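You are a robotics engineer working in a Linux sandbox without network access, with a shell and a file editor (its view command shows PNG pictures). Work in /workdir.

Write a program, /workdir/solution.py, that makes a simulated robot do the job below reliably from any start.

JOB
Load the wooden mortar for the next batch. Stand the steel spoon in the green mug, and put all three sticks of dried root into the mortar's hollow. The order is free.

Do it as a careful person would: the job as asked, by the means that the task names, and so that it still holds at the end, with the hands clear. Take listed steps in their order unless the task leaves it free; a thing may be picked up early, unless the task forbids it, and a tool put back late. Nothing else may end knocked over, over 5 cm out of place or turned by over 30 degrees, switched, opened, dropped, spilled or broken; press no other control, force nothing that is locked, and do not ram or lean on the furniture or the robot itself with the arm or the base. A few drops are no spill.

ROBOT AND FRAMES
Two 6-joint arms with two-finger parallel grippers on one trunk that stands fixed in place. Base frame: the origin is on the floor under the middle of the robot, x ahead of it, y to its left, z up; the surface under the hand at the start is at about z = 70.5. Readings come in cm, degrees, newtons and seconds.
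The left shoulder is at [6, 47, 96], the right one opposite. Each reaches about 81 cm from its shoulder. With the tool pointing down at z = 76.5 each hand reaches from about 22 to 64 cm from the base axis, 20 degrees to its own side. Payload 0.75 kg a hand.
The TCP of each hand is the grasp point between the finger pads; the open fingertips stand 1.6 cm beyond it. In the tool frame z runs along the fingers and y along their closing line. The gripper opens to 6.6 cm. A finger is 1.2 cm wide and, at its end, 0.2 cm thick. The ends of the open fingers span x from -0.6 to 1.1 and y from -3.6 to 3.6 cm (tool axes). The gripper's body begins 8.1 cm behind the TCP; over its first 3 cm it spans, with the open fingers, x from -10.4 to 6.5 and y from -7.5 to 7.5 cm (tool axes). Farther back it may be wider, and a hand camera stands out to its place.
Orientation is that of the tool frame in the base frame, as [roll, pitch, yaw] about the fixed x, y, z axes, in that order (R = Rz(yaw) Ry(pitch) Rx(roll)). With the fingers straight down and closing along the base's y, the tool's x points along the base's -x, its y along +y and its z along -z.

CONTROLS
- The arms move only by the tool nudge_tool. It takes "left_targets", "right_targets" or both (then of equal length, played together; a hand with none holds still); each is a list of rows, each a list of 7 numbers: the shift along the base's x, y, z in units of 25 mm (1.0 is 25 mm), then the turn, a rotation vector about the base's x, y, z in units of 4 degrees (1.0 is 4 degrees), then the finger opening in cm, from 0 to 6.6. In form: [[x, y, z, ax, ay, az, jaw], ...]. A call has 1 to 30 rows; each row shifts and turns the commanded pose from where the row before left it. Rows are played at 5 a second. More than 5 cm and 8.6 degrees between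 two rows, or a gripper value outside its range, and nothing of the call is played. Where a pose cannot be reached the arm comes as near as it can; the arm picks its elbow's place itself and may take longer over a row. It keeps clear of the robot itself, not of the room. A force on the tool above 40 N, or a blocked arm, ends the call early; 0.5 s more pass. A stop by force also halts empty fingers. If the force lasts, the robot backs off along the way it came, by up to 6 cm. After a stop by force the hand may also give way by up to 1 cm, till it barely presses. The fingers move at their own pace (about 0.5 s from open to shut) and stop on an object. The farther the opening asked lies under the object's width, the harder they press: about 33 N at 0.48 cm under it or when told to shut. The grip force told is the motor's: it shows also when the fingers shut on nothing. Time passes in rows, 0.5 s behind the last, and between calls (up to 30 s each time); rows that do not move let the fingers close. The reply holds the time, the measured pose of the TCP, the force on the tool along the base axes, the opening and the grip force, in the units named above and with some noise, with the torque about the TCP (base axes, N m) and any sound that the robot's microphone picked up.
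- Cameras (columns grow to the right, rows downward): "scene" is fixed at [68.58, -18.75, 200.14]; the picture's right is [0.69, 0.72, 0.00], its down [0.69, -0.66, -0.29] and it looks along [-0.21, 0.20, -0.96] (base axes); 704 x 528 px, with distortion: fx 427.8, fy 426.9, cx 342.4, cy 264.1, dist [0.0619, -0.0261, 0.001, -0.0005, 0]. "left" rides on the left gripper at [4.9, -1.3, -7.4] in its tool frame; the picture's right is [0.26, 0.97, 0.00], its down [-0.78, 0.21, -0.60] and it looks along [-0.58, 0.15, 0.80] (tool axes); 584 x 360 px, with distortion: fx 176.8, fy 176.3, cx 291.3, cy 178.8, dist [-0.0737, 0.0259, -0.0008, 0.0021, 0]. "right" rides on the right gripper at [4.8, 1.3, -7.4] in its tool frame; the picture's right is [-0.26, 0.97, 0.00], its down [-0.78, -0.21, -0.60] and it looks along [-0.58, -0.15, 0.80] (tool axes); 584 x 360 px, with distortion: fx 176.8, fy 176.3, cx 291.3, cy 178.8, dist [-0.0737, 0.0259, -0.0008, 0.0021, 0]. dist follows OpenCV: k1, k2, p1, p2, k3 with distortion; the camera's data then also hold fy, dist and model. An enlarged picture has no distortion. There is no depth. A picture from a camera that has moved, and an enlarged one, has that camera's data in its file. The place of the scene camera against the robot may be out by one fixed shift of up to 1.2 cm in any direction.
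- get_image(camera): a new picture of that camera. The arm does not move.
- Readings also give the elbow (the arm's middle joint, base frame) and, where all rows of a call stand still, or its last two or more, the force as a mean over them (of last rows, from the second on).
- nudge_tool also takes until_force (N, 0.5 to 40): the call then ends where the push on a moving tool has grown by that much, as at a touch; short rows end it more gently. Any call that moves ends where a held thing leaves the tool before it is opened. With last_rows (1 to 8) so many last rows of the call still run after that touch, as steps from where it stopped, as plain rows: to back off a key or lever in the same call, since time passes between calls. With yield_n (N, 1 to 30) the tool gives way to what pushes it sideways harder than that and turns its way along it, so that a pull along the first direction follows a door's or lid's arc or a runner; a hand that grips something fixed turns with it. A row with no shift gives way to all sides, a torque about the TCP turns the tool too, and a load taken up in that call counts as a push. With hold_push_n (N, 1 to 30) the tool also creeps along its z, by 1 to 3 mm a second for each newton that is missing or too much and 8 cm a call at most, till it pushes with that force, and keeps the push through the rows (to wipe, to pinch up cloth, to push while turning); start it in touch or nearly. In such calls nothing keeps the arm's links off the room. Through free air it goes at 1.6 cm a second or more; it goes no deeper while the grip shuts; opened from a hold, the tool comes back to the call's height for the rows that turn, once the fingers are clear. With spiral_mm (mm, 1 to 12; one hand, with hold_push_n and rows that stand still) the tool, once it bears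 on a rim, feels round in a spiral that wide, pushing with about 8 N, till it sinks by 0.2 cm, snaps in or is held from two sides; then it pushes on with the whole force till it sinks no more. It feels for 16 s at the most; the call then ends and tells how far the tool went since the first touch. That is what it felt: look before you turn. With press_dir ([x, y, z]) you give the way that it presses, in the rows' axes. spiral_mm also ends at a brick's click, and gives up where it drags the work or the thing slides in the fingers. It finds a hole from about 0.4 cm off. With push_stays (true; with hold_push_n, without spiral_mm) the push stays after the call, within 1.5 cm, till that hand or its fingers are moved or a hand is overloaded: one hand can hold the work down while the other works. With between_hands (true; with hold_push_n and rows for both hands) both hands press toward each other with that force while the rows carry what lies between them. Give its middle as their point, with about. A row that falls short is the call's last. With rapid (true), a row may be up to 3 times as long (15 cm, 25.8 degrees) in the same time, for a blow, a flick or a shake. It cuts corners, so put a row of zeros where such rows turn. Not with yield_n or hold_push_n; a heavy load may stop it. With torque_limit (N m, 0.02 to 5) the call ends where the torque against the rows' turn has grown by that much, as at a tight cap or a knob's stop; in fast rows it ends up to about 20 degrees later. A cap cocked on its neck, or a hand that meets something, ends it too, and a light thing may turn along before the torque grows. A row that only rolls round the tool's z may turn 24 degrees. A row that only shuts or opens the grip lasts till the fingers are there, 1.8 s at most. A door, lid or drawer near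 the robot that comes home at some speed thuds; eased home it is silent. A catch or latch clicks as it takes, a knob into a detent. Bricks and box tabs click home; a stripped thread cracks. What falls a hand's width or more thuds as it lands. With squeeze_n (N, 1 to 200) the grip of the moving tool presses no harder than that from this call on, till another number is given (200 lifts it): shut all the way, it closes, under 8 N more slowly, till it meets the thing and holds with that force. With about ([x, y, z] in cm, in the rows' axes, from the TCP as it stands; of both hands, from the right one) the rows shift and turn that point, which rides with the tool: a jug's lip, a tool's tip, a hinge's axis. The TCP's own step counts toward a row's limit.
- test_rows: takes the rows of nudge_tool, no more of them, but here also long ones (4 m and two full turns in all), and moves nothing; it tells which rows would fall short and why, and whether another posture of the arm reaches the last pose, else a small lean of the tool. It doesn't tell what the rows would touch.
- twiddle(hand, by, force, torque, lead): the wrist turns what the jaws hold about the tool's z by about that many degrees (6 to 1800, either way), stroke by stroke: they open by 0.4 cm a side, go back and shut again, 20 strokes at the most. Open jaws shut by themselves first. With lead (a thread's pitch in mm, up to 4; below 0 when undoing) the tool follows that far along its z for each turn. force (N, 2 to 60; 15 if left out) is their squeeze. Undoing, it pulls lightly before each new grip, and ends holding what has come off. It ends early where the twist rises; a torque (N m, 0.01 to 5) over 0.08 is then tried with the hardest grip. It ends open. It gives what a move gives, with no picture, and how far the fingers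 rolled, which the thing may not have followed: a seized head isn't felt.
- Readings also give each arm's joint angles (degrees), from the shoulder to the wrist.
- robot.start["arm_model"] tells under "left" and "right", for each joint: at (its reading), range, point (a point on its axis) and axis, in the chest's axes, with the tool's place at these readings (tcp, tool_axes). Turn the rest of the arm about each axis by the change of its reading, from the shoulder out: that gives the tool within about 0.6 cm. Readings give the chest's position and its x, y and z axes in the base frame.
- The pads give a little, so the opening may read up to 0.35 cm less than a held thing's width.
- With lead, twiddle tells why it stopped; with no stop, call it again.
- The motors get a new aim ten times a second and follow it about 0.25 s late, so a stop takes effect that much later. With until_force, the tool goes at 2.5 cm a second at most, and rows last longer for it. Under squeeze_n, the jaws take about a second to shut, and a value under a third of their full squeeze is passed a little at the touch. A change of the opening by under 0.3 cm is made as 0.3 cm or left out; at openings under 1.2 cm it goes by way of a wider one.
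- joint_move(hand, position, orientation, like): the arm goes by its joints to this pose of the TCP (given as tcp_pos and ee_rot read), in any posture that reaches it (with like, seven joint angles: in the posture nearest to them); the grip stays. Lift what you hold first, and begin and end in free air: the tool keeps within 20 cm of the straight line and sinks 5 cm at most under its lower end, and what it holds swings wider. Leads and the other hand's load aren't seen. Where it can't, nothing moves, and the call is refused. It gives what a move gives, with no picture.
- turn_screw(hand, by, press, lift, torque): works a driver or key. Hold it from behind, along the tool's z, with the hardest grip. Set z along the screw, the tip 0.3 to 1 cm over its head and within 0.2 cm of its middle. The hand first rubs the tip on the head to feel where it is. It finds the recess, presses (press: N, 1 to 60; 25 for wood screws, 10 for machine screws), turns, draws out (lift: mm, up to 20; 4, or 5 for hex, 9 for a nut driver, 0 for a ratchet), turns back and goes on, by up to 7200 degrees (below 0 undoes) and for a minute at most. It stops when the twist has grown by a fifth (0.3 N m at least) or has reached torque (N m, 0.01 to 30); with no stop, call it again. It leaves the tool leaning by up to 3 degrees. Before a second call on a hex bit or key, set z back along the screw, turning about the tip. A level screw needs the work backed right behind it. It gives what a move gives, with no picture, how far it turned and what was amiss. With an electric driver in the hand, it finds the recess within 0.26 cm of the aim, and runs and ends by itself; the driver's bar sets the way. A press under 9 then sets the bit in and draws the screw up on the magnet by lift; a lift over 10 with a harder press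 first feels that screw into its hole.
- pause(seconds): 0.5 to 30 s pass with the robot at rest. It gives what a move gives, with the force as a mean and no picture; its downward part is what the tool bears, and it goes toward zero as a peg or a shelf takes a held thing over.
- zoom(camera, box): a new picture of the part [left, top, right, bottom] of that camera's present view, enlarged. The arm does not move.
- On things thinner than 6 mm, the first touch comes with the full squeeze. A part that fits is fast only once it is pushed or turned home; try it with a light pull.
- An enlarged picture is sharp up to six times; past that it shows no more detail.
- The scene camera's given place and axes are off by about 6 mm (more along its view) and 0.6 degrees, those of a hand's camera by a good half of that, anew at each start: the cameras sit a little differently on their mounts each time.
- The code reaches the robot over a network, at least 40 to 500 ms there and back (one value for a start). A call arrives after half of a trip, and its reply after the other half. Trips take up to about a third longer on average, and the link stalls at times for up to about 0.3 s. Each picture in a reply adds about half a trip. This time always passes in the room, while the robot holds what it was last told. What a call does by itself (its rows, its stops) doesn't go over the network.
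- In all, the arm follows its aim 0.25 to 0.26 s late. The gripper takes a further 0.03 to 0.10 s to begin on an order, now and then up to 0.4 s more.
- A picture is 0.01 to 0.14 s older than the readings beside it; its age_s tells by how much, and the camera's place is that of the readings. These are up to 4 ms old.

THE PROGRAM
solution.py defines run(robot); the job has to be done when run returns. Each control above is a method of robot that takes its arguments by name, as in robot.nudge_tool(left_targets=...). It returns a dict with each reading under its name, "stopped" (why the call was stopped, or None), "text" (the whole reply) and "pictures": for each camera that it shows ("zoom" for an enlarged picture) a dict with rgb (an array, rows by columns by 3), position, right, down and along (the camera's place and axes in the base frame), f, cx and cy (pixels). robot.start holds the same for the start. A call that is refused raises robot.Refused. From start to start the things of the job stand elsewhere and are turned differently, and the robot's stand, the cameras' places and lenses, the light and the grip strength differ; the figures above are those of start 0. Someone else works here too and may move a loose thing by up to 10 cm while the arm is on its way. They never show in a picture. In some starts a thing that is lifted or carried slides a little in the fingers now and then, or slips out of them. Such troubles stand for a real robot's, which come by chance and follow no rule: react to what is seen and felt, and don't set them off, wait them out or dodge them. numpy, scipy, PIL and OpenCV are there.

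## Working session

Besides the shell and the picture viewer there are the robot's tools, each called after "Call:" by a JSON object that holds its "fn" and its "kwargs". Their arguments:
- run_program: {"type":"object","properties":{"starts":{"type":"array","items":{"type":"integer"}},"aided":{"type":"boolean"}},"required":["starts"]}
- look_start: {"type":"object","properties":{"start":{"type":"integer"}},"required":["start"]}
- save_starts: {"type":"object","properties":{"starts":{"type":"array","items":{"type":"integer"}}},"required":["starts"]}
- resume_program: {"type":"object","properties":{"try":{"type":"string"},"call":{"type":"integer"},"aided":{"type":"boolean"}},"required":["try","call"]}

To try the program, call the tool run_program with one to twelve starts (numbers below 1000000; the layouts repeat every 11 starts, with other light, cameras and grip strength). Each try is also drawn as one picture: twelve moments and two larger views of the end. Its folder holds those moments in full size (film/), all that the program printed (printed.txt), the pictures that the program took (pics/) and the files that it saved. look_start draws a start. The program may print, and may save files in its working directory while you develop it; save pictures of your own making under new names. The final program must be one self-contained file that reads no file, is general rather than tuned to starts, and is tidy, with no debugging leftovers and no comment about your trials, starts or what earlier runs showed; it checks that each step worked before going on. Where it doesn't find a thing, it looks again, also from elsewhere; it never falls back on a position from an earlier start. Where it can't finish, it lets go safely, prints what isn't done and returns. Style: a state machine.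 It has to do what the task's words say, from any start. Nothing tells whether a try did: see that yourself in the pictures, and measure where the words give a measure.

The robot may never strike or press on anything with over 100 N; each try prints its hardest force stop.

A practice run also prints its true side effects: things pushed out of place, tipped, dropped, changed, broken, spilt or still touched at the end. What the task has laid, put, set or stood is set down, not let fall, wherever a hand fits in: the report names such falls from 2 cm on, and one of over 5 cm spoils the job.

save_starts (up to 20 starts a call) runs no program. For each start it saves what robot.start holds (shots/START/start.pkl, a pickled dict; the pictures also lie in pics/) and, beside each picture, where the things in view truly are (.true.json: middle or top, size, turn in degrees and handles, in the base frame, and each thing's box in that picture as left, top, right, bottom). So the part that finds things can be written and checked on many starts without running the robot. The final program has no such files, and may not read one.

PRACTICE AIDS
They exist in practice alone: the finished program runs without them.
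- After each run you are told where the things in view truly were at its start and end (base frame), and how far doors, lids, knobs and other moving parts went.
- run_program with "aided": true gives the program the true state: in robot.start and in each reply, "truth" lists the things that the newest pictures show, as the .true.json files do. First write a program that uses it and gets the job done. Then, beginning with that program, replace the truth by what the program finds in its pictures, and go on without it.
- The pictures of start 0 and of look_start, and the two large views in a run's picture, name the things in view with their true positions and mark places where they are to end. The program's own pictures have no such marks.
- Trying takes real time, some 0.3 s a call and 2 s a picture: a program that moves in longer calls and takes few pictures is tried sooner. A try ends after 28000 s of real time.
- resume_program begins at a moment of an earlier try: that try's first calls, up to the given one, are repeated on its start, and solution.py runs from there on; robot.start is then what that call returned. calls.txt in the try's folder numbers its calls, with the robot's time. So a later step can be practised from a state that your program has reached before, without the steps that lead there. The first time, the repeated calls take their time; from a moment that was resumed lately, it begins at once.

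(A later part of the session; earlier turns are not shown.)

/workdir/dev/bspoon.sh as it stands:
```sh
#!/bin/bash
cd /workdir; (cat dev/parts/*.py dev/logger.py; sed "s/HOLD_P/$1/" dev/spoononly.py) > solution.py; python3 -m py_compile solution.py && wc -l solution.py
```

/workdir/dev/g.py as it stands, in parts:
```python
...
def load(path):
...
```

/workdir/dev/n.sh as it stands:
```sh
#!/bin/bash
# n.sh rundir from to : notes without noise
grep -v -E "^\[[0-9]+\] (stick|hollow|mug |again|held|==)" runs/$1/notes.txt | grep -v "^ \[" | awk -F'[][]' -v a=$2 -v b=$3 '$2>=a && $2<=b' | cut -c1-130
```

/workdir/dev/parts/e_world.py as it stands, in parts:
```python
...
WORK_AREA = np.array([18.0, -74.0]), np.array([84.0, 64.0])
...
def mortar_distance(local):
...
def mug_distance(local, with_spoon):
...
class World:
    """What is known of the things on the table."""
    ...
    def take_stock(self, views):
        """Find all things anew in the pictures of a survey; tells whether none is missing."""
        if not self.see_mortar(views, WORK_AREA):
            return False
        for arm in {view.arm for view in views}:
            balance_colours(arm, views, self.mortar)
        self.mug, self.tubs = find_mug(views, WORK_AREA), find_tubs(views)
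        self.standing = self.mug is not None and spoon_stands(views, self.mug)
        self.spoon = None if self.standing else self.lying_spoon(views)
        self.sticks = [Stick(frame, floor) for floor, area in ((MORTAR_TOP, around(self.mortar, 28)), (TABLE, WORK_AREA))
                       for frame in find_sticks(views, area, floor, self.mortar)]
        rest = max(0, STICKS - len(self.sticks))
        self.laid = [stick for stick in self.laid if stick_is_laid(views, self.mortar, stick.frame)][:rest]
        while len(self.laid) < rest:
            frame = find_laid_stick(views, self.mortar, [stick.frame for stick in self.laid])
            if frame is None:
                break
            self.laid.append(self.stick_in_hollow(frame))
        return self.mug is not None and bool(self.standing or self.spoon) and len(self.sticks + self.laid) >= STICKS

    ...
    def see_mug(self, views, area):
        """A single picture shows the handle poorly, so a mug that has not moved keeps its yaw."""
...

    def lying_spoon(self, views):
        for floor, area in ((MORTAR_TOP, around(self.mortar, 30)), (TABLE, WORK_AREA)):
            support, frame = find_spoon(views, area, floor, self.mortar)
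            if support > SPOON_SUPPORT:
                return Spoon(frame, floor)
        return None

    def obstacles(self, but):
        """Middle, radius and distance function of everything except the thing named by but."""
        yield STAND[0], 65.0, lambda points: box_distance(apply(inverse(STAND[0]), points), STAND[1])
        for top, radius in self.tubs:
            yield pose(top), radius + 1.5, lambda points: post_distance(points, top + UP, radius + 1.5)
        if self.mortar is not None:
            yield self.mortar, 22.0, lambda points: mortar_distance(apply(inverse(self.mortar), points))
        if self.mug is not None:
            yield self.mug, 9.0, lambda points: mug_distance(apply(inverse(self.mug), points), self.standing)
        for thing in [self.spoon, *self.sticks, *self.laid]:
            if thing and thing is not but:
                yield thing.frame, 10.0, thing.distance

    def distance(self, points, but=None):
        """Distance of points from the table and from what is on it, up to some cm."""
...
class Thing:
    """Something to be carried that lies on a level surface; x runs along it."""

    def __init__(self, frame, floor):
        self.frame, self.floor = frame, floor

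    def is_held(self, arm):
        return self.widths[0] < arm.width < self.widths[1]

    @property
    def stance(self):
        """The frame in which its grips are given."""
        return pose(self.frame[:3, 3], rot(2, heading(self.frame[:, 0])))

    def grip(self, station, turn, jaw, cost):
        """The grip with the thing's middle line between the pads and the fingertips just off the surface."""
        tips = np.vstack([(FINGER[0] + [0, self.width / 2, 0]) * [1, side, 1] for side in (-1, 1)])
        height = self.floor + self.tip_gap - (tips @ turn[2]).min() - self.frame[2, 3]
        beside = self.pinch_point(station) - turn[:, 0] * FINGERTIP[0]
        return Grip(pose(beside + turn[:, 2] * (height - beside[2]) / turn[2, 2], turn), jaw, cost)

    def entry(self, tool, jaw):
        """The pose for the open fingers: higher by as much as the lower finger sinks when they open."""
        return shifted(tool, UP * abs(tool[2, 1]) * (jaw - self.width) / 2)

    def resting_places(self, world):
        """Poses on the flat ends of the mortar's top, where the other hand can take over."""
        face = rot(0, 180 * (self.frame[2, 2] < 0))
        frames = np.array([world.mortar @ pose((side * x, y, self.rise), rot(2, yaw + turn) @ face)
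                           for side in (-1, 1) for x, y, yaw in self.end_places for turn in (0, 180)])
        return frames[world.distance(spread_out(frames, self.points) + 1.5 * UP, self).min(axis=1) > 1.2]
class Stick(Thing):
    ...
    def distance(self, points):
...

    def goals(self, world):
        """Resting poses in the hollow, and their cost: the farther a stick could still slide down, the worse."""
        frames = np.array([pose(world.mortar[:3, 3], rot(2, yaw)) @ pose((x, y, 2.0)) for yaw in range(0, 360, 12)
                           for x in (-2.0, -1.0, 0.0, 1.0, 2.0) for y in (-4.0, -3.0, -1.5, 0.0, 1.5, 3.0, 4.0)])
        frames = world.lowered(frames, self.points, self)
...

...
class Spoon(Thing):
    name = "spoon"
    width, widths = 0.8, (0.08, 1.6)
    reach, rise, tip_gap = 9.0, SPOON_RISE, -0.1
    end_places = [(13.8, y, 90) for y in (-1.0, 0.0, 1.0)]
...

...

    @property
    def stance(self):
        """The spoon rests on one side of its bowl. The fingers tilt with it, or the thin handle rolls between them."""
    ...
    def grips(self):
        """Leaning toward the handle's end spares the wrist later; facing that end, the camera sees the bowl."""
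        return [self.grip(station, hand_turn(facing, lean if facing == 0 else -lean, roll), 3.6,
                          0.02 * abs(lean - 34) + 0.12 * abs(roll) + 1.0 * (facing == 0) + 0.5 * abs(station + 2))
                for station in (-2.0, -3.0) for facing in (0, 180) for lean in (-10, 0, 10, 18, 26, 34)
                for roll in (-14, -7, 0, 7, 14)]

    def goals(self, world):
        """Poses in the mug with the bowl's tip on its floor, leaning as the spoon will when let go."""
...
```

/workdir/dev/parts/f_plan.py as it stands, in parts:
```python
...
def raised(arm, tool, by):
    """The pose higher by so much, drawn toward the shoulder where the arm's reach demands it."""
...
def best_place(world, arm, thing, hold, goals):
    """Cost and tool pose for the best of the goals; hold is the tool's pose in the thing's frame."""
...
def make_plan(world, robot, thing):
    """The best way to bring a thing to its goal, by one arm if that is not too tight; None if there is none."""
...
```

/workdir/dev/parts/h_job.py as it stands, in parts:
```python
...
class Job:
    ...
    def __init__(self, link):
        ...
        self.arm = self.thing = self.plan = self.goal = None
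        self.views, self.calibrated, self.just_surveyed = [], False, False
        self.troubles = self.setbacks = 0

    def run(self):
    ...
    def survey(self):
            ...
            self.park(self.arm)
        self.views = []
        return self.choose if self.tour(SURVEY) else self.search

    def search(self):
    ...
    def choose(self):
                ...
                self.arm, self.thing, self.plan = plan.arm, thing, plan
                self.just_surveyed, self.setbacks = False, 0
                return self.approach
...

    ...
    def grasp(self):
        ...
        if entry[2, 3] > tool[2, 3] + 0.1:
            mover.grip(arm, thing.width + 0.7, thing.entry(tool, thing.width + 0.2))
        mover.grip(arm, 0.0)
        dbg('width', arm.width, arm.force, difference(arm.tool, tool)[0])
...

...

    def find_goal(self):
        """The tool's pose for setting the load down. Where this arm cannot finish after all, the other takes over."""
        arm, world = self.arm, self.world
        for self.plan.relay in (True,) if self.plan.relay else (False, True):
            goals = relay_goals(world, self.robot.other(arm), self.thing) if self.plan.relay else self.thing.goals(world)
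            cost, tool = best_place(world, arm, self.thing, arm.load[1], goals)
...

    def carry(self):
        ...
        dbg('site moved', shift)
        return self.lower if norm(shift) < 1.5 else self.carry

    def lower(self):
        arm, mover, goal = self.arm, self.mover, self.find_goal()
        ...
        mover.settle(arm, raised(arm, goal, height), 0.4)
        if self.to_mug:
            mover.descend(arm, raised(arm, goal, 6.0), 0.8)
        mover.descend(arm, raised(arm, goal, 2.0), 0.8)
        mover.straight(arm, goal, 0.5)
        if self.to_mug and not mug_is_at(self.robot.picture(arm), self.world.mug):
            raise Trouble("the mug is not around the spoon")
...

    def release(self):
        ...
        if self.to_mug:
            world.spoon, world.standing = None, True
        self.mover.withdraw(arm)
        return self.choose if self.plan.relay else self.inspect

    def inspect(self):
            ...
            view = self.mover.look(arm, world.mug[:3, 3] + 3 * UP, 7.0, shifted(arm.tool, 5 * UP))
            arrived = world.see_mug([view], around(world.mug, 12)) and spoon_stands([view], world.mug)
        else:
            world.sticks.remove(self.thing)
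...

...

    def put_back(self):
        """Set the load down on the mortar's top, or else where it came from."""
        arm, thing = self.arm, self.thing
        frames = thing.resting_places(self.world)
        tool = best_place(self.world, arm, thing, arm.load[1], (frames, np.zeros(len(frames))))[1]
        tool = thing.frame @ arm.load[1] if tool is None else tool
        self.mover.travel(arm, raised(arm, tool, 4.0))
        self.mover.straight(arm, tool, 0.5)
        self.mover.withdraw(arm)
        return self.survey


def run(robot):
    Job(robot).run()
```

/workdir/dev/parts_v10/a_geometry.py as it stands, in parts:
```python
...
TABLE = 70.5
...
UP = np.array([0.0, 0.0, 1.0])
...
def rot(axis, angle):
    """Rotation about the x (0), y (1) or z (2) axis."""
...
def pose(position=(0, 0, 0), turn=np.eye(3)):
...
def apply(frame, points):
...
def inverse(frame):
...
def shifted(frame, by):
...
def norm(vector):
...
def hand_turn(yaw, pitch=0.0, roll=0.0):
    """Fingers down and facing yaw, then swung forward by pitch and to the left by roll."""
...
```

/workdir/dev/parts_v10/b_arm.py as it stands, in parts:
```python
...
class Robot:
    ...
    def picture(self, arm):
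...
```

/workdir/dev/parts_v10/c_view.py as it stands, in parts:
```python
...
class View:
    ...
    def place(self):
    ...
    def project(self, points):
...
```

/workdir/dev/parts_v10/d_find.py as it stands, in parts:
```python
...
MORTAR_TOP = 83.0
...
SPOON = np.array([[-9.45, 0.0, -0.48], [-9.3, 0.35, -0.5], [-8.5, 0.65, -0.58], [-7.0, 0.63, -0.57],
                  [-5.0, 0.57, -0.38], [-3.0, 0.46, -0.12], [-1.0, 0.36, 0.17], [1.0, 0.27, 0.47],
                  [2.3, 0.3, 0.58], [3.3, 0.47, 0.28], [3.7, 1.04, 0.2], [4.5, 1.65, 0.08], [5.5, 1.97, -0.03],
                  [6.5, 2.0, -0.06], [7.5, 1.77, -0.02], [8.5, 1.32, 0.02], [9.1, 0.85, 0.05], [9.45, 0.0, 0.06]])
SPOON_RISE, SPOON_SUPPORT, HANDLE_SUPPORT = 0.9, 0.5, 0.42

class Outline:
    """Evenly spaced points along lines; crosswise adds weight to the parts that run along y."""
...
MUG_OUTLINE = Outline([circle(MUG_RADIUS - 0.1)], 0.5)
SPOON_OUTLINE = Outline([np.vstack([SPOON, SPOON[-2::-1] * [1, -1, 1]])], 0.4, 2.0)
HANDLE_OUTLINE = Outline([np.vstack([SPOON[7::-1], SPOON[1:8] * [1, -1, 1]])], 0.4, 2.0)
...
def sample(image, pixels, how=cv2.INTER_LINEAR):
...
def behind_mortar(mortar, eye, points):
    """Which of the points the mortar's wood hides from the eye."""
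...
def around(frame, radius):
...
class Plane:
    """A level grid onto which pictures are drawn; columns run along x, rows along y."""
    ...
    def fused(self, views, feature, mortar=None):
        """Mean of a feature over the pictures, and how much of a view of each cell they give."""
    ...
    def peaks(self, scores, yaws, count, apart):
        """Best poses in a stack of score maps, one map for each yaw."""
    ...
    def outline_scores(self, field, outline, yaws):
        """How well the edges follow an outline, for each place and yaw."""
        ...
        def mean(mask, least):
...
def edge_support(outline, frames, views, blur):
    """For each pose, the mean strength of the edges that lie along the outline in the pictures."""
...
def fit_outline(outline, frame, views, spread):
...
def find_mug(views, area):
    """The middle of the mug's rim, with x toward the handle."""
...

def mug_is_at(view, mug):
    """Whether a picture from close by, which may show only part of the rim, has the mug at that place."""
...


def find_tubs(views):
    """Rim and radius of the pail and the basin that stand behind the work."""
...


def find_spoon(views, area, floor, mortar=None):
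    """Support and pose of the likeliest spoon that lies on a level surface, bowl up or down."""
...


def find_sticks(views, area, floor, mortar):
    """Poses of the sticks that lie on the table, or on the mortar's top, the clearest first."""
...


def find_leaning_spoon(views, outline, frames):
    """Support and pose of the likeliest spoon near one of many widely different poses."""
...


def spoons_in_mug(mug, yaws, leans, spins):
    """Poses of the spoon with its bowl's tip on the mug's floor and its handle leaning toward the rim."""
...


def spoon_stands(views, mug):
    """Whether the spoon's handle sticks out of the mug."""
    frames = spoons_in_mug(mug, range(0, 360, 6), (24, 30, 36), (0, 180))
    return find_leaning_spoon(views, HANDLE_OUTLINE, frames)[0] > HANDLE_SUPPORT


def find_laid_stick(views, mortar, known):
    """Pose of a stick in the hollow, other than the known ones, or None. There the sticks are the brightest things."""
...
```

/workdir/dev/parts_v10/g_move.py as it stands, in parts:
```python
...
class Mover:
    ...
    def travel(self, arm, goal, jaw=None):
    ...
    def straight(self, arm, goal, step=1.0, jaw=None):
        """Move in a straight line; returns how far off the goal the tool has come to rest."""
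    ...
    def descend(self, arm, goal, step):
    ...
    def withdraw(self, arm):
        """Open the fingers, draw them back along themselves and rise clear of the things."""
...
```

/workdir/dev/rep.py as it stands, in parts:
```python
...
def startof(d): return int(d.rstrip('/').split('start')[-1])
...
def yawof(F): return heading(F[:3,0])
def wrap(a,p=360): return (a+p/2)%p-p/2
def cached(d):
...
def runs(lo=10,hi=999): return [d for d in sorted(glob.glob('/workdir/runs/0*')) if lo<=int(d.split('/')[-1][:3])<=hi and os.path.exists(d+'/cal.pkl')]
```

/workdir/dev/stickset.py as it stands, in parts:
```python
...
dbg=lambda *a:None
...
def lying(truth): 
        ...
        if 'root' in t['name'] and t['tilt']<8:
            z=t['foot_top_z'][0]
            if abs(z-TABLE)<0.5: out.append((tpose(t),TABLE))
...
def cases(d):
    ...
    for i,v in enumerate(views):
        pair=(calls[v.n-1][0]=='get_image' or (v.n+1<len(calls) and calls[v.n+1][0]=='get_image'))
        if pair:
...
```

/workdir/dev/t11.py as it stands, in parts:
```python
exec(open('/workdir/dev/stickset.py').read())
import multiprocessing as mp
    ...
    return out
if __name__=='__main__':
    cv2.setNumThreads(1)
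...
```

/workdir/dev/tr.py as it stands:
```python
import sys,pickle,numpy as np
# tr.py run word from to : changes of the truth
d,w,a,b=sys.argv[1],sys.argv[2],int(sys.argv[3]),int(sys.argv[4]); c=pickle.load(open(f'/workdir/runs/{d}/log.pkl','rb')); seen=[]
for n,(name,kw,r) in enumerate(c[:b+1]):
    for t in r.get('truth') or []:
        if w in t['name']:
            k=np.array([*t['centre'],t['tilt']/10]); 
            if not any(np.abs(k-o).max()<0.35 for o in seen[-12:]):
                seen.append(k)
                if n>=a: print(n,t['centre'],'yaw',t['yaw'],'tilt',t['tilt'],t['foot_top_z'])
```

View /workdir/v/a.png

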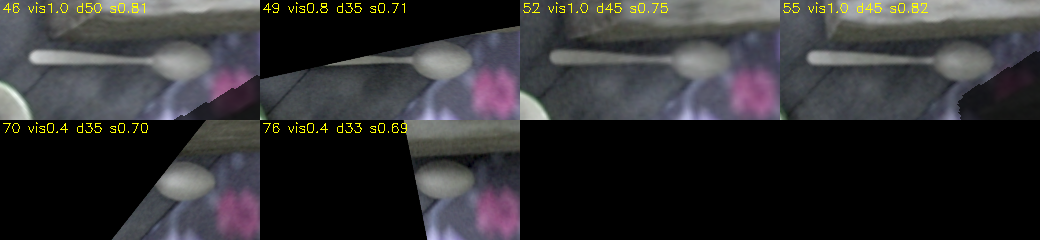

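```bash
cd /workdir; python3 - <<'E'
p='dev/parts/d_find.py'; s=open(p).read()
old=s[s.index("def find_spoon("):s.index("def find_sticks(")]
new='''def find_spoon(views, area, floor, mortar):
    """Support and pose of the likeliest spoon that lies on a level surface, bowl up or down."""
    plane, yaws = Plane(area, floor + SPOON_RISE, 0.2), np.arange(0, 360, 3.0)
    scores = plane.outline_scores(plane.fused(views, edges, mortar)[0], SPOON_OUTLINE, yaws)
    fits = []
    for _, frame in plane.peaks(scores, yaws, 3, 2.0):
        clear = [view for view in views if behind_mortar(mortar, view.eye, apply(frame, SPOON)).mean() < 0.35]
        spread = (0.4, 0.3, 0.3 * (len(clear) > 1), 8, 1.5, 2)
        fits += [fit_outline(SPOON_OUTLINE, frame @ pose(turn=rot(0, roll)), clear, spread) for roll in (0, 180)]
    dbg('spoon', floor, np.array([fit[0] for fit in fits]))
    return max(fits, key=lambda fit: fit[0])


'''
s=s.replace(old,new); open(p,'w').write(s)
p='dev/parts/e_world.py'; s=open(p).read()
s=s.replace("reach, rise, tip_gap = 9.0, SPOON_RISE, -0.1","reach, rise, tip_gap = 9.0, SPOON_RISE, 0.05"); open(p,'w').write(s)
p='dev/parts/h_job.py'; s=open(p).read()
s=s.replace("""            mover.grip(arm, thing.width + 0.7, thing.entry(tool, thing.width + 0.2))
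""","""            mover.grip(arm, thing.width + 0.7, shifted(arm.tool, (tool - entry)[:3, 3]))
"""); open(p,'w').write(s)
E
cat > dev/t15.py <<'E'
exec(open('/workdir/dev/stickset.py').read())
import multiprocessing as mp
def per_view(F,vs,m):
    out=[]
    for v in vs:
        pts=apply(F,SPOON_OUTLINE.points); vis=(sample(v.free,v.project(pts[None]),cv2.INTER_NEAREST)[0]>0)&~behind_mortar(m,v.eye,pts)
        if vis.mean()>0.7: out.append(edge_support(SPOON_OUTLINE,F[None],[v],0.7)[0])
    return np.sort(out)[::-1]
def one(d):
    m,single,surveys=cases(d); out=[]
    for k,vs in enumerate(surveys):
        T=[t for v in vs for t in v.truth if 'spoon' in t['name']]
        T=T[-1] if T else None; table=T is None or T['foot_top_z'][1]<76
        if k>0 and not table and k<len(surveys)-1 or (k==0 and startof(d)%2): continue
        s,F=find_spoon(vs,WORK_AREA,TABLE,m)
        hit=T is not None and table and norm(F[:2,3]-T['centre'][:2])<1.5
        out.append(('HIT' if hit else 'MISS' if table else 'neg',round(s,2),per_view(F,vs,m)[:5].round(2).tolist(),d[14:],vs[0].n,F[:3,3].round().tolist(),T and table and (T['centre'],T['tilt'])))
    return out
if __name__=='__main__':
    cv2.setNumThreads(1)
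    with mp.Pool(2) as p: R=sum(p.map(one,runs(13,17),1),[])
    for r in R:
        if r[0]!='neg': print(*r)
    N=sorted([r for r in R if r[0]=='neg'],key=lambda r:-r[1]); print(len(N))
    for r in N[:6]: print(*r)
E
time OMP_NUM_THREADS=1 OPENBLAS_NUM_THREADS=1 python3 dev/t15.py
```

```text
HIT 0.53 [0.66, 0.65, 0.56, 0.55, 0.45] 013_start59 35 [56.0, -34.0, 71.0] ([55.9, -33.9, 71.4], 14)
HIT 0.54 [0.66, 0.65, 0.57, 0.55, 0.44] 013_start59 131 [56.0, -34.0, 71.0] ([55.9, -33.9, 71.4], 14)
HIT 0.69 [0.83, 0.74, 0.72, 0.72, 0.62] 013_start60 37 [58.0, -50.0, 71.0] ([57.9, -49.6, 71.4], 14)
HIT 0.69 [0.83, 0.72, 0.72, 0.71, 0.61] 013_start60 70 [58.0, -50.0, 71.0] ([57.9, -49.6, 71.4], 14)
HIT 0.78 [0.88, 0.88, 0.87, 0.83] 013_start60 123 [51.0, -40.0, 71.0] ([50.9, -40.0, 71.4], 14)
HIT 0.8 [0.89, 0.88, 0.87, 0.83] 013_start60 281 [51.0, -40.0, 71.0] ([50.9, -40.0, 71.4], 14)
HIT 0.79 [0.83, 0.82, 0.76] 017_start67 45 [45.0, -26.0, 71.0] ([45.7, -25.6, 71.5], 177)
HIT 0.79 [0.83, 0.82, 0.76, 0.74] 017_start67 163 [45.0, -26.0, 71.0] ([45.7, -25.6, 71.5], 177)
28
neg 0.53 [0.58, 0.55, 0.54, 0.54, 0.53] 013_start60 2 [63.0, 18.0, 71.0] False
neg 0.53 [0.57, 0.55, 0.53, 0.52, 0.51] 013_start61 161 [64.0, 18.0, 71.0] False
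neg 0.53 [0.56, 0.53, 0.53, 0.52, 0.51] 014_start72 191 [64.0, 18.0, 71.0] False
neg 0.53 [0.58, 0.55, 0.55, 0.53, 0.52] 017_start60 2 [63.0, 18.0, 71.0] False
neg 0.52 [0.59, 0.54, 0.49, 0.49, 0.49] 014_start68 2 [66.0, 27.0, 72.0] False
neg 0.52 [0.57, 0.56, 0.51, 0.5, 0.5] 014_start72 2 [64.0, 18.0, 71.0] False
real	1m4.092s
user	1m51.262s
sys	0m8.913s
```

```bash
cd /workdir; cat > dev/t16.py <<'E'
exec(open('/workdir/dev/stickset.py').read())
import multiprocessing as mp
PARTS=[Outline([SPOON[a:b]*[1,s,1]],0.4) for a,b in((0,6),(5,10),(9,18)) for s in(-1,1)]
def parts(F,vs,m):
    clear=[v for v in vs if behind_mortar(m,v.eye,apply(F,SPOON)).mean()<0.35]
    return np.array([edge_support(o,F[None],clear,0.7)[0] for o in PARTS]).round(2)
def one(d):
    m,single,surveys=cases(d); out=[]
    for k,vs in enumerate(surveys):
        T=[t for v in vs for t in v.truth if 'spoon' in t['name']]
        T=T[-1] if T else None; table=T is None or T['foot_top_z'][1]<76; top=T and T['foot_top_z'][0]>82
        if k>0 and not table and k<len(surveys)-1: continue
        for fl,area,true in((TABLE,WORK_AREA,table),(MORTAR_TOP,around(m,30),top)):
            if fl==TABLE and k==0 and startof(d)%2: continue
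            s,F=find_spoon(vs,area,fl,m)
            hit=T is not None and true and norm(F[:2,3]-T['centre'][:2])<1.5
            out.append(('HIT' if hit else 'MISS' if true else 'neg',fl,round(s,2),parts(F,vs,m),d[14:],vs[0].n,F[:2,3].round().tolist()))
    return out
if __name__=='__main__':
    cv2.setNumThreads(1)
    with mp.Pool(2) as p: R=sum(p.map(one,runs(12,17),1),[])
    pickle.dump(R,open('v/parts.pkl','wb'))
    f=lambda r:np.sort(r[3])[:3].mean()
    for kind,sign,n in(('MISS',1,9),('HIT',1,8),('neg',-1,6)):
        N=sorted([r for r in R if r[0]==kind],key=lambda r:sign*f(r)); print(kind,len(N))
        for r in N[:n]: print(round(f(r),2),*r)
E
time OMP_NUM_THREADS=1 OPENBLAS_NUM_THREADS=1 python3 dev/t16.py
```

```text
MISS 0
HIT 45
0.46 HIT 70.5 0.53 [0.6  0.4  0.69 0.7  0.58 0.39] 013_start59 35 [56.0, -34.0]
0.47 HIT 70.5 0.54 [0.59 0.42 0.67 0.69 0.58 0.41] 013_start59 131 [56.0, -34.0]
0.52 HIT 83.0 0.62 [0.86 0.72 0.56 0.73 0.33 0.66] 017_start67 2 [43.0, -23.0]
0.53 HIT 83.0 0.62 [0.88 0.72 0.7  0.65 0.36 0.58] 012_start55 2 [43.0, -24.0]
0.54 HIT 83.0 0.62 [0.87 0.72 0.72 0.66 0.36 0.59] 014_start66 2 [43.0, -24.0]
0.55 HIT 83.0 0.62 [0.84 0.75 0.68 0.72 0.38 0.58] 014_start65 2 [45.0, -14.0]
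0.56 HIT 83.0 0.64 [0.88 0.72 0.6  0.72 0.43 0.64] 012_start56 2 [43.0, -23.0]
0.56 HIT 83.0 0.64 [0.88 0.71 0.58 0.72 0.42 0.67] 014_start67 2 [43.0, -22.0]
neg 82
0.5 neg 70.5 0.54 [0.67 0.73 0.72 0.78 0.42 0.4 ] 012_start46 2 [66.0, 27.0]
0.47 neg 70.5 0.5 [0.65 0.67 0.71 0.71 0.43 0.34] 014_start73 174 [70.0, 22.0]
0.47 neg 70.5 0.54 [0.66 0.6  0.41 0.42 0.58 0.61] 012_start49 184 [63.0, 18.0]
0.47 neg 70.5 0.53 [0.64 0.59 0.4  0.45 0.59 0.55] 013_start61 161 [64.0, 18.0]
0.47 neg 70.5 0.5 [0.65 0.63 0.72 0.7  0.46 0.31] 013_start62 141 [71.0, 22.0]
0.46 neg 70.5 0.52 [0.61 0.58 0.4  0.46 0.58 0.53] 012_start50 195 [64.0, 18.0]
real	2m13.026s
user	4m0.479s
sys	0m12.906s
```

```bash
cd /workdir; python3 - <<'E'
import pickle,numpy as np
R=pickle.load(open('v/parts.pkl','rb'))
print('top neg',sorted([r[2] for r in R if r[0]=='neg' and r[1]>80])[-6:],'top hit',sorted([r[2] for r in R if r[0]=='HIT' and r[1]>80])[:6])
print('table neg right',sorted([(r[2],r[6]) for r in R if r[0]=='neg' and r[1]<80 and r[6][1]<0])[-4:])
p='dev/parts/e_world.py'; s=open(p).read()
old=s[s.index("    def lying_spoon("):s.index("    def obstacles(")]
new='''    def lying_spoon(self, views):
        """Far from the mortar and the mug the outline has to be clearer, for the pestle's is much like it."""
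        places = [(MORTAR_TOP, around(self.mortar, 30), SPOON_SUPPORT), (TABLE, WORK_AREA, SPOON_SUPPORT + 0.1)]
        if self.mug is not None:
            places.append((TABLE, around(self.mug, 28), SPOON_SUPPORT))
        for floor, area, least in places:
            support, frame = find_spoon(views, area, floor, self.mortar)
            if support > least:
                return Spoon(frame, floor)
        return None

'''
s=s.replace(old,new)
old=s[s.index("        return [self.grip(station, hand_turn(facing, lean if"):s.index("    def goals(self, world):\n        \"\"\"Poses in the mug")]
new='''        return [self.grip(station, hand_turn(facing, lean if facing == 0 else -lean, roll), 3.6,
                          0.02 * abs(lean - 34) + 0.08 * abs(roll) + 1.0 * (facing == 0) + 0.3 * abs(station + 2))
                for station in (-2.0, -3.0, -5.0, -7.0) for facing in (0, 180) for lean in (-10, 0, 10, 18, 26, 34)
                for roll in (-35, -24, -14, -7, 0, 7, 14, 24, 35)]

'''
s=s.replace(old,new); open(p,'w').write(s)
E
cat > dev/t17.py <<'E'
# offline planner test: things dropped round the mortar
exec(open('/workdir/dev/rep.py').read())
import multiprocessing as mp
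dbg=lambda *a:None
def world_of(d):
    robot,views,c,m=cached(d); w=World(); w.mortar=m
    w.mug=find_mug(views[:14],WORK_AREA); w.tubs=find_tubs(views[:14]); return robot,w
def one(args):
    d,kind,N=args
    robot,w=world_of(d); rng=np.random.default_rng(startof(d)); out=[]
    while len(out)<N:
        if kind=='spoon':
            u=rng.uniform(0.3,1.2); p=w.mortar[:3,3]*(1-u)+w.mug[:3,3]*u+rng.normal(0,6,3); p[2]=TABLE+SPOON_RISE
            th=Spoon(pose(p,rot(2,rng.uniform(0,360))@rot(0,rng.choice([15,180]))),TABLE); w.spoon=th
        else:
            p=w.mortar[:3,3]+[rng.uniform(-12,14),rng.uniform(8,30),0]; p[2]=TABLE+1.15
            th=Stick(pose(p,rot(2,rng.uniform(0,180))),TABLE); w.sticks=[th]; w.standing=True
        pts=apply(th.frame,th.points)
        gap=w.distance(pts+3*UP,th).min()
        if gap<0.2 or pts[:,0].min()<w.mortar[0,3]-14: continue
        wall=mortar_distance(apply(inverse(w.mortar),pts)).min()
        if kind=='stick' and wall>5: continue
        t=time.time(); plan=make_plan(w,robot,th)
        out.append((plan is not None,wall,mug_distance(apply(inverse(w.mug),pts),False).min(),abs(wrap(yawof(th.frame)-yawof(w.mortar),180)),plan and plan.cost,plan and plan.relay,time.time()-t,startof(d),p.round()))
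    return out
if __name__=='__main__':
    cv2.setNumThreads(1); kind,N=sys.argv[1],int(sys.argv[2])
    with mp.Pool(2) as p: R=sum(p.map(one,[(d,kind,N) for d in runs(12,12)[:11]],1),[])
    print(len(R),'ok',np.mean([r[0] for r in R]).round(2),'relay',np.mean([bool(r[5]) for r in R]).round(2),'time',np.percentile([r[6] for r in R],[50,90,100]))
    for lo,hi in((0,1),(1,2),(2,3),(3,5),(5,99)):
        S=[r[0] for r in R if lo<=r[1]<hi]; print('wall',lo,hi,sum(S),'/',len(S))
    for r in [r for r in R if not r[0]][:int(sys.argv[3])]: print('wall %.1f mug %.1f ang %.0f'%r[1:4],r[7],r[8])
E
export OMP_NUM_THREADS=1 OPENBLAS_NUM_THREADS=1; time python3 dev/t17.py spoon 10 14;  time python3 dev/t17.py stick 10 10
```

```text
top neg [0.47, 0.48, 0.49, 0.49, 0.5, 0.55] top hit [0.6, 0.62, 0.62, 0.62, 0.62, 0.62]
table neg right [(0.48, [60.0, -39.0]), (0.5, [60.0, -40.0]), (0.5, [60.0, -40.0]), (0.51, [65.0, -45.0])]
110 ok 0.84 relay 0.0 time [0.12 0.2  0.34]
wall 0 1 4 / 11
wall 1 2 14 / 14
wall 2 3 3 / 7
wall 3 5 12 / 14
wall 5 99 59 / 64
wall 2.7 mug 3.4 ang 53 45 [ 46. -35.  71.]
wall 8.9 mug 0.7 ang 28 45 [ 42. -46.  71.]
wall 0.4 mug 15.8 ang 78 46 [61. -9. 71.]
wall 1.0 mug 2.9 ang 7 47 [ 41. -23.  71.]
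wall 2.2 mug 3.8 ang 35 47 [ 50. -25.  71.]
wall 0.4 mug 3.5 ang 5 47 [ 42. -22.  71.]
wall 0.6 mug 0.6 ang 39 48 [ 45. -34.  71.]
wall 14.9 mug 1.0 ang 1 48 [ 41. -51.  71.]
wall 16.6 mug 2.2 ang 1 48 [ 41. -53.  71.]
wall 4.6 mug 1.4 ang 83 49 [ 41. -48.  71.]
wall 0.4 mug 5.9 ang 10 49 [ 40. -36.  71.]
wall 2.4 mug 1.5 ang 87 50 [ 40. -33.  71.]
wall 0.7 mug 3.4 ang 85 50 [ 45. -31.  71.]
wall 13.7 mug 0.5 ang 82 51 [ 40. -48.  71.]
110 ok 0.99 relay 0.55 time [1.1  1.69 2.02]
wall 0 1 18 / 19
wall 1 2 26 / 26
wall 2 3 22 / 22
wall 3 5 43 / 43
wall 5 99 0 / 0
wall 0.5 mug 45.9 ang 86 45 [51. 10. 72.]
real	0m17.448s
user	0m30.325s
sys	0m1.407s

real	1m14.545s
user	2m18.559s
sys	0m1.511s
```

```bash
cd /workdir; python3 - <<'E'
import pickle,numpy as np
R=pickle.load(open('v/parts.pkl','rb'))
for r in sorted([r for r in R if r[0]=='neg' and r[1]>80],key=lambda r:-r[2])[:3]: print(r)
E
grep -h "again" runs/01[0-7]*/notes.txt | awk '{printf "%.2f\n",$3}' | sort -n | head -12 | tr '\n' ' '; grep -h "again" runs/01[0-7]*/notes.txt | wc -l; grep "again 0.[0-6]" runs/01[0-7]*/notes.txt | cut -c1-90 | head -14
```

```text
('neg', 83.0, 0.55, array([0.85, 0.22, 0.96, 0.57, 0.  , 0.34]), '014_start65', 274, [24.0, -8.0])
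('neg', 83.0, 0.5, array([0.37, 0.63, 0.81, 0.64, 0.43, 0.31]), '014_start71', 218, [35.0, -31.0])
('neg', 83.0, 0.49, array([0.75, 0.54, 0.47, 0.42, 0.68, 0.1 ]), '013_start60', 123, [33.0, -10.0])
0.37 0.44 0.46 0.59 0.60 0.60 0.61 0.62 0.65 0.65 0.66 0.67 105
runs/010_start39/notes.txt:[24] again 0.6730002127471626 [-0.14  0.2   0.  ]
runs/011_start40/notes.txt:[24] again 0.5998052976175356 [ 0.32 -0.18  0.  ]
runs/011_start42/notes.txt:[24] again 0.6122374055517092 [ 0.05 -0.04  0.  ]
runs/011_start43/notes.txt:[24] again 0.692440042479355 [-0.19 -0.04 -0.  ]
runs/012_start51/notes.txt:[24] again 0.5952287043561904 [ 0.22 -0.04  0.  ]
runs/012_start51/notes.txt:[26] again 0.6745536877894668 [ 0.02 -0.07  0.  ]
runs/012_start53/notes.txt:[24] again 0.593160203621414 [ 0.21 -0.02  0.  ]
runs/013_start62/notes.txt:[24] again 0.6495435103923816 [0.19 0.   0.  ]
runs/013_start62/notes.txt:[26] again 0.6942839930012988 [-0.02 -0.01  0.  ]
runs/013_start64/notes.txt:[24] again 0.6621702302370313 [ 0.05  0.03 -0.  ]
runs/014_start65/notes.txt:[242] again 0.4414799743643359 [0.39 0.28 0.  ]
runs/014_start65/notes.txt:[244] again 0.45841837887497255 [-0.03  0.65  0.  ]
runs/014_start65/notes.txt:[270] again 0.3734089395876478 [-0.62  0.41  0.  ]
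runs/014_start73/notes.txt:[24] again 0.6249183253610556 [ 0.3  -0.15  0.  ]
```

```bash
cd /workdir; python3 - <<'E'
p='dev/parts/e_world.py'; s=open(p).read()
old=s[s.index("    def lying_spoon("):s.index("    def obstacles(")]
new='''    def lying_spoon(self, views):
        """Away from the mortar and the mug the outline has to be clearer, for the pestle's is much like it."""
        places = [(MORTAR_TOP, around(self.mortar, 30), 0.0), (TABLE, WORK_AREA, 0.08)]
        if self.mug is not None:
            places.append((TABLE, around(self.mug, 28), 0.0))
        best, spoon = SPOON_SUPPORT, None
        for floor, area, doubt in places:
            if best < SPOON_SUPPORT + 0.1:
                support, frame = find_spoon(views, area, floor, self.mortar)
                if support - doubt > best:
                    best, spoon = support - doubt, Spoon(frame, floor)
        return spoon

'''
s=s.replace(old,new).replace("mug_distance(apply(inverse(self.mug), points), self.standing)","mug_distance(apply(inverse(self.mug), points), self.spoon is None)")
open(p,'w').write(s)
E
python3 dev/tr.py 014_start65 spoon 36 60
cat > dev/t18.py <<'E'
exec(open('/workdir/dev/stickset.py').read())
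import multiprocessing as mp
def sup(vs,mug,leans,spins):
    return find_leaning_spoon(vs,HANDLE_OUTLINE,spoons_in_mug(mug,range(0,360,6),leans,spins))[0]
def one(d):
    robot,views,c,m=cached(d); m,single,surveys=cases(d); out=[]
    mug=find_mug(surveys[0],WORK_AREA)
    notes=open(d+'/notes.txt').read().split('\n'); ns=[int(l[1:l.index(']')]) for l in notes if '] leaning' in l]
    sets=[('survey',vs) for vs in (surveys[:2] if len(surveys)>1 else surveys)]+[('one',[v]) for v in views if v.n in ns and c[v.n-1][0]!='get_image'][:1]
    for kind,vs in sets:
        T=[t for v in vs for t in v.truth if 'spoon' in t['name']]; st=bool(T) and 85<T[-1]['foot_top_z'][1] and T[-1]['foot_top_z'][0]<73
        t=time.time(); a=sup(vs,mug,(24,30,36),(0,180)); t1=time.time(); b=sup(vs,mug,(14,21,28,35),(0,90,180,270))
        out.append((kind,st,round(a,2),round(b,2),d[14:],vs[0].n,T and T[-1]['tilt'],round(time.time()-t1,1)))
    return out
if __name__=='__main__':
    cv2.setNumThreads(1)
    with mp.Pool(2) as p: R=sum(p.map(one,runs(13,17),1),[])
    for kind in('survey','one'):
        for st in(True,False):
            N=sorted([r for r in R if r[:2]==(kind,st)],key=lambda r:r[3]*(1 if st else -1)); print(kind,st,len(N),[r[2:] for r in N[:4]])
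E
time python3 dev/t18.py
```

```text
36 [34.1, -39.8, 82.0] yaw -55.0 tilt 95 [72.3, 91.6]
37 [34.4, -39.7, 80.6] yaw -60.0 tilt 95 [70.9, 90.3]
survey True 15 [(0.24, 0.23, '014_start65', 47, 95, 0.9), (0.56, 0.33, '014_start67', 60, 56, 0.9), (0.5, 0.45, '013_start61', 161, 55, 1.0), (0.47, 0.47, '014_start71', 59, 55, 1.0)]
survey False 29 [(0.29, 0.27, '013_start60', 2, 17, 1.0), (0.24, 0.27, '014_start71', 2, 17, 0.9), (0.22, 0.27, '017_start41', 2, 17, 1.1), (0.25, 0.25, '013_start63', 2, 17, 1.0)]
one True 18 [(0.33, 0.46, '014_start65', 43, 95, 0.1), (0.45, 0.47, '017_start60', 49, 55, 0.2), (0.42, 0.52, '013_start61', 43, 55, 0.1), (0.55, 0.55, '014_start67', 43, 56, 0.1)]
one False 0 []
real	0m49.300s
user	1m32.298s
sys	0m2.131s
```

```bash
cd /workdir; grep "] rim" runs/01[0-7]*/notes.txt | awk '{printf "%.2f ",$3}' | tr ' ' '\n' | sort -n | head -8 | tr '\n' ' '; grep -h "] rim" runs/01[0-7]*/notes.txt | wc -l;  dev/n.sh 013_start60 96 113 | cut -c1-120; python3 dev/tr.py 013_start60 mug 90 120; python3 dev/pics.py 0.7 3 013_start60:105 017_start60:46 017_start41:45
```

```text
0.00 0.63 0.66 0.69 0.70 0.75 0.76 0.77 41
[96] straight right [-0.32 -0.05 -0.87] [0.27 0.9  0.27] F [-22.9  -4.   16. ] 3.48
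[97] width 0.7 [-2.7 -0.5  8.5] [-0.24 -0.07 -0.33]
[98] straight right [ 0.31 -0.06  1.03] [-0.26 -1.05  0.14] F [ 20.1   2.4 -10.6] 0.7
[98] goal 0.0032992895036528355 [ 44.68 -50.71  82.39] [-0.57  0.21 -0.8 ]
[98] viewpoint 1.1838509117839617 [ 42.11 -59.18  86.62] [-0.21  0.15 -0.97]
[99] travel right [-0.38 -0.17 -0.93] [ 1.15  2.1  -1.92] 0.14
[100] site moved [ 0.1  -0.04  0.  ]
[100] goal 0.0032983040786901834 [ 44.79 -50.75  82.39] [-0.57  0.21 -0.8 ]
[101] travel right [-0.05  0.15  0.01] [-0.41  1.15 -0.81] 0.14
[102] straight right [-0.06  0.03 -0.07] [-0.05 -0.08 -0.27] F [ 5.2 -1.1  6. ] 0.14
[103] straight right [ 0.15 -0.06  0.03] [ 0.04 -0.08 -0.03] F [0.6 0.4 3.7] 0.14
[104] straight right [ 0.   -0.04 -0.06] [ 0.1  -0.09  0.15] F [-4.9  0.7  5.8] 0.14
[105] rim 0.0 [ 0. -0. -0.]
[105] TROUBLE the mug is not around the spoon
[107] straight right [-0.2  -0.03  0.5 ] [ 0.1  -0.52 -0.14] F [-1.8  0.7 -8.9] 0.14
[107] goal 0.0032983040786901834 [ 44.79 -50.75  82.39] [-0.57  0.21 -0.8 ]
[107] viewpoint 1.4830503993764688 [ 47.18 -59.8   86.46] [-0.26  0.02 -0.97]
[108] travel right [ 0.33  0.09 -0.29] [0.01 0.51 0.65] 0.14
[109] site moved [-0.03 -0.08  0.  ]
[109] goal 0.0031341940330735616 [ 44.75 -50.83  82.39] [-0.57  0.21 -0.8 ]
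[110] travel right [-0.25  0.01 -0.1 ] [-0.17  0.32 -0.71] 0.14
[111] straight right [ 0.05  0.   -0.06] [ 0.12 -0.1   0.1 ] F [ 4.9 -1.7  4.8] 0.14
[112] straight right [-0.16  0.04 -1.22] [0.16 0.61 0.1 ] F [ 7.7 -1.5 20.2] 0.17
[112] TROUBLE something is in the way of the right hand
102 [44.2, -51.4, 75.4] yaw -141.0 tilt 8 [69.7, 81.1]
111 [42.0, -52.1, 75.3] yaw -140.0 tilt 33 [67.6, 83.1]
112 [41.4, -51.5, 75.2] yaw -135.0 tilt 40 [67.1, 83.4]
114 [38.1, -49.1, 74.1] yaw -100.0 tilt 84 [67.9, 80.3]
115 [37.7, -49.4, 73.6] yaw -99.0 tilt 89 [67.4, 79.7]
```

View /workdir/v/a.png

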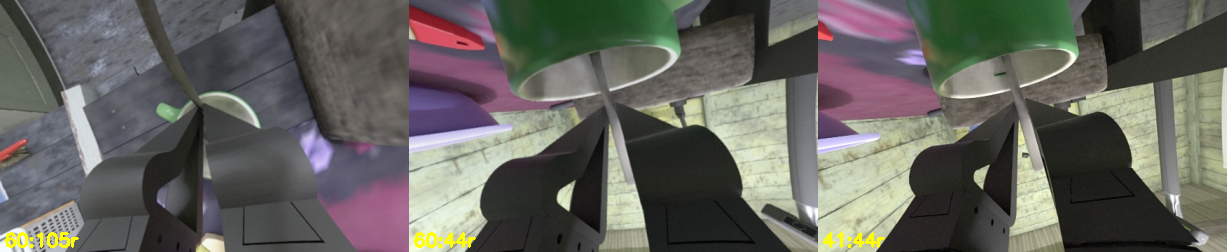

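```bash
cd /workdir; python3 - <<'E'
p='dev/parts/d_find.py'; s=open(p).read()
old=s[s.index("def mug_is_at("):s.index("def find_tubs(")]
new='''def mug_is_gone(view, mug):
    """Whether a picture from close by shows that the mug's rim is not at its place. The fingers may hide it."""
    in_view = sample(view.free, view.project(apply(mug, MUG_OUTLINE.points)), cv2.INTER_NEAREST).mean()
    support, rim = fit_outline(MUG_OUTLINE, mug, [view], (0.5, 0.5, 0.3, 0, 0, 0))
    dbg('rim', support, in_view, (rim - mug)[:3, 3])
    return in_view > 0.45 and (support < 0.45 or norm((rim - mug)[:2, 3]) > 2.0)


'''
s=s.replace(old,new)
old=s[s.index("def spoon_stands("):s.index("def find_laid_stick(")]
new='''def spoon_stands(views, mug):
    """Whether the spoon's handle sticks out of the mug, with its face or its edge against the rim."""
    return any(find_leaning_spoon(views, spoons_in_mug(mug, range(0, 360, 6), leans, spins)) > HANDLE_SUPPORT
               for leans, spins in (((24, 30, 36), (0, 180)), ((14, 21, 28, 35), (90, 270))))


'''
s=s.replace(old,new)
old=s[s.index("def find_leaning_spoon("):s.index("def spoons_in_mug(")]
new='''def handle_support(views, frames):
    """Support of the likeliest spoon's handle near one of many widely different poses."""
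    rough = np.array([edge_support(HANDLE_OUTLINE, frame[None], views, 2.0)[0] for frame in frames])
    fits = [fit_outline(HANDLE_OUTLINE, frames[index], views, (0.4, 0.4, 0.4, 12, 3, 3)) for index in np.argsort(-rough)[:4]]
    dbg('leaning', np.array([fit[0] for fit in fits]))
    return max(support for support, _ in fits)


'''
s=s.replace(old,new).replace("any(find_leaning_spoon(views, spoons","any(handle_support(views, spoons").replace("0.9, 0.5, 0.42","0.9, 0.5, 0.38")
open(p,'w').write(s)

p='dev/parts/e_world.py'; s=open(p).read()
s=s.replace("""        self.standing = self.mug is not None and spoon_stands(views, self.mug)
        self.spoon = None if self.standing else self.lying_spoon(views)
""","""        seen = self.mug is not None and spoon_stands(views, self.mug)
        self.spoon = None if seen else self.lying_spoon(views)
        self.standing = seen or (self.standing and self.mug is not None and self.spoon is None)
""")
s=s.replace("""    width, widths = 0.8, (0.08, 1.6)
""","""    width, widths, on_edge = 0.8, (0.08, 1.6), 0.45
""")
open(p,'w').write(s)

p='dev/parts/h_job.py'; s=open(p).read()
s=s.replace("""        self.views, self.calibrated, self.just_surveyed = [], False, False
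""","""        self.views = []
        self.calibrated = self.just_surveyed = self.levelled = False
""")
s=s.replace("self.just_surveyed, self.setbacks = False, 0","self.just_surveyed, self.levelled, self.setbacks = False, False, 0")
s=s.replace('''    def find_goal(self):
''','''    @property
    def askew(self):
        """A spoon that has rolled on edge between the fingers may hang anyhow."""
        return self.to_mug and self.arm.width < Spoon.on_edge and not self.levelled

    def find_rest(self):
        """The tool's pose with the load on the mortar's top, or else where it came from."""
        arm, thing = self.arm, self.thing
        frames = thing.resting_places(self.world)
        tool = best_place(self.world, arm, thing, arm.load[1], (frames, np.zeros(len(frames))))[1]
        return thing.frame @ arm.load[1] if tool is None else tool

    def find_goal(self):
''')
s=s.replace('''        arm, world = self.arm, self.world
        near = self.find_goal()
''','''        if self.askew:
            return self.level
        arm, world = self.arm, self.world
        near = self.find_goal()
''')
s=s.replace('''        return self.lower if norm(shift) < 1.5 else self.carry

''','''        return self.lower if norm(shift) < 1.5 and not self.askew else self.carry

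    def level(self):
        """Touch the spoon down on the mortar's top, which sets it level between the fingers."""
        arm, mover, rest = self.arm, self.mover, self.find_rest()
        mover.straight(arm, raised(arm, arm.tool, max(0.0, MORTAR_TOP + 11 - arm.tool[2, 3])), 2.0)
        mover.travel(arm, raised(arm, rest, 9.0))
        mover.straight(arm, shifted(rest, UP * (SPOON[:, 1].max() - SPOON_RISE)), 0.6)
        mover.straight(arm, raised(arm, arm.tool, 4.0))
        self.levelled = True
        return self.carry

''')
s=s.replace('''        if self.to_mug:
            mover.descend(arm, raised(arm, goal, 6.0), 0.8)
''','''        if self.askew:
            return self.level
        if self.to_mug:
            mover.descend(arm, raised(arm, goal, 6.0), 0.8)
''')
s=s.replace("if self.to_mug and not mug_is_at(self.robot.picture(arm), self.world.mug):","if self.to_mug and mug_is_gone(self.robot.picture(arm), self.world.mug):")
s=s.replace("""            world.spoon, world.standing = None, True
""","""            world.spoon = None
""")
s=s.replace("""            arrived = world.see_mug([view], around(world.mug, 12)) and spoon_stands([view], world.mug)
""","""            arrived = world.standing = world.see_mug([view], around(world.mug, 12)) and spoon_stands([view], world.mug)
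""")
old=s[s.index("    def put_back(self):"):s.index("def run(robot)")]
new='''    def put_back(self):
        rest = self.find_rest()
        self.mover.travel(self.arm, raised(self.arm, rest, 4.0))
        self.mover.straight(self.arm, rest, 0.5)
        self.mover.withdraw(self.arm)
        return self.survey


'''
s=s.replace(old,new)
open(p,'w').write(s)
E
cat >> dev/spoononly.py <<'E'
if TILT_P is not None:
    Spoon.stance=property(lambda self: Thing.stance.fget(self)@pose(turn=rot(0,TILT_P)))
E
sed -i 's|sed "s/HOLD_P/$1/"|sed "s/HOLD_P/$1/;s/TILT_P/${2:-None}/g"|' dev/bspoon.sh; dev/bspoon.sh 0 -12
```

```text
1608 solution.pysolution.py:1607: SyntaxWarning: "is not" with 'int' literal. Did you mean "!="?
  if -12 is not None:
```

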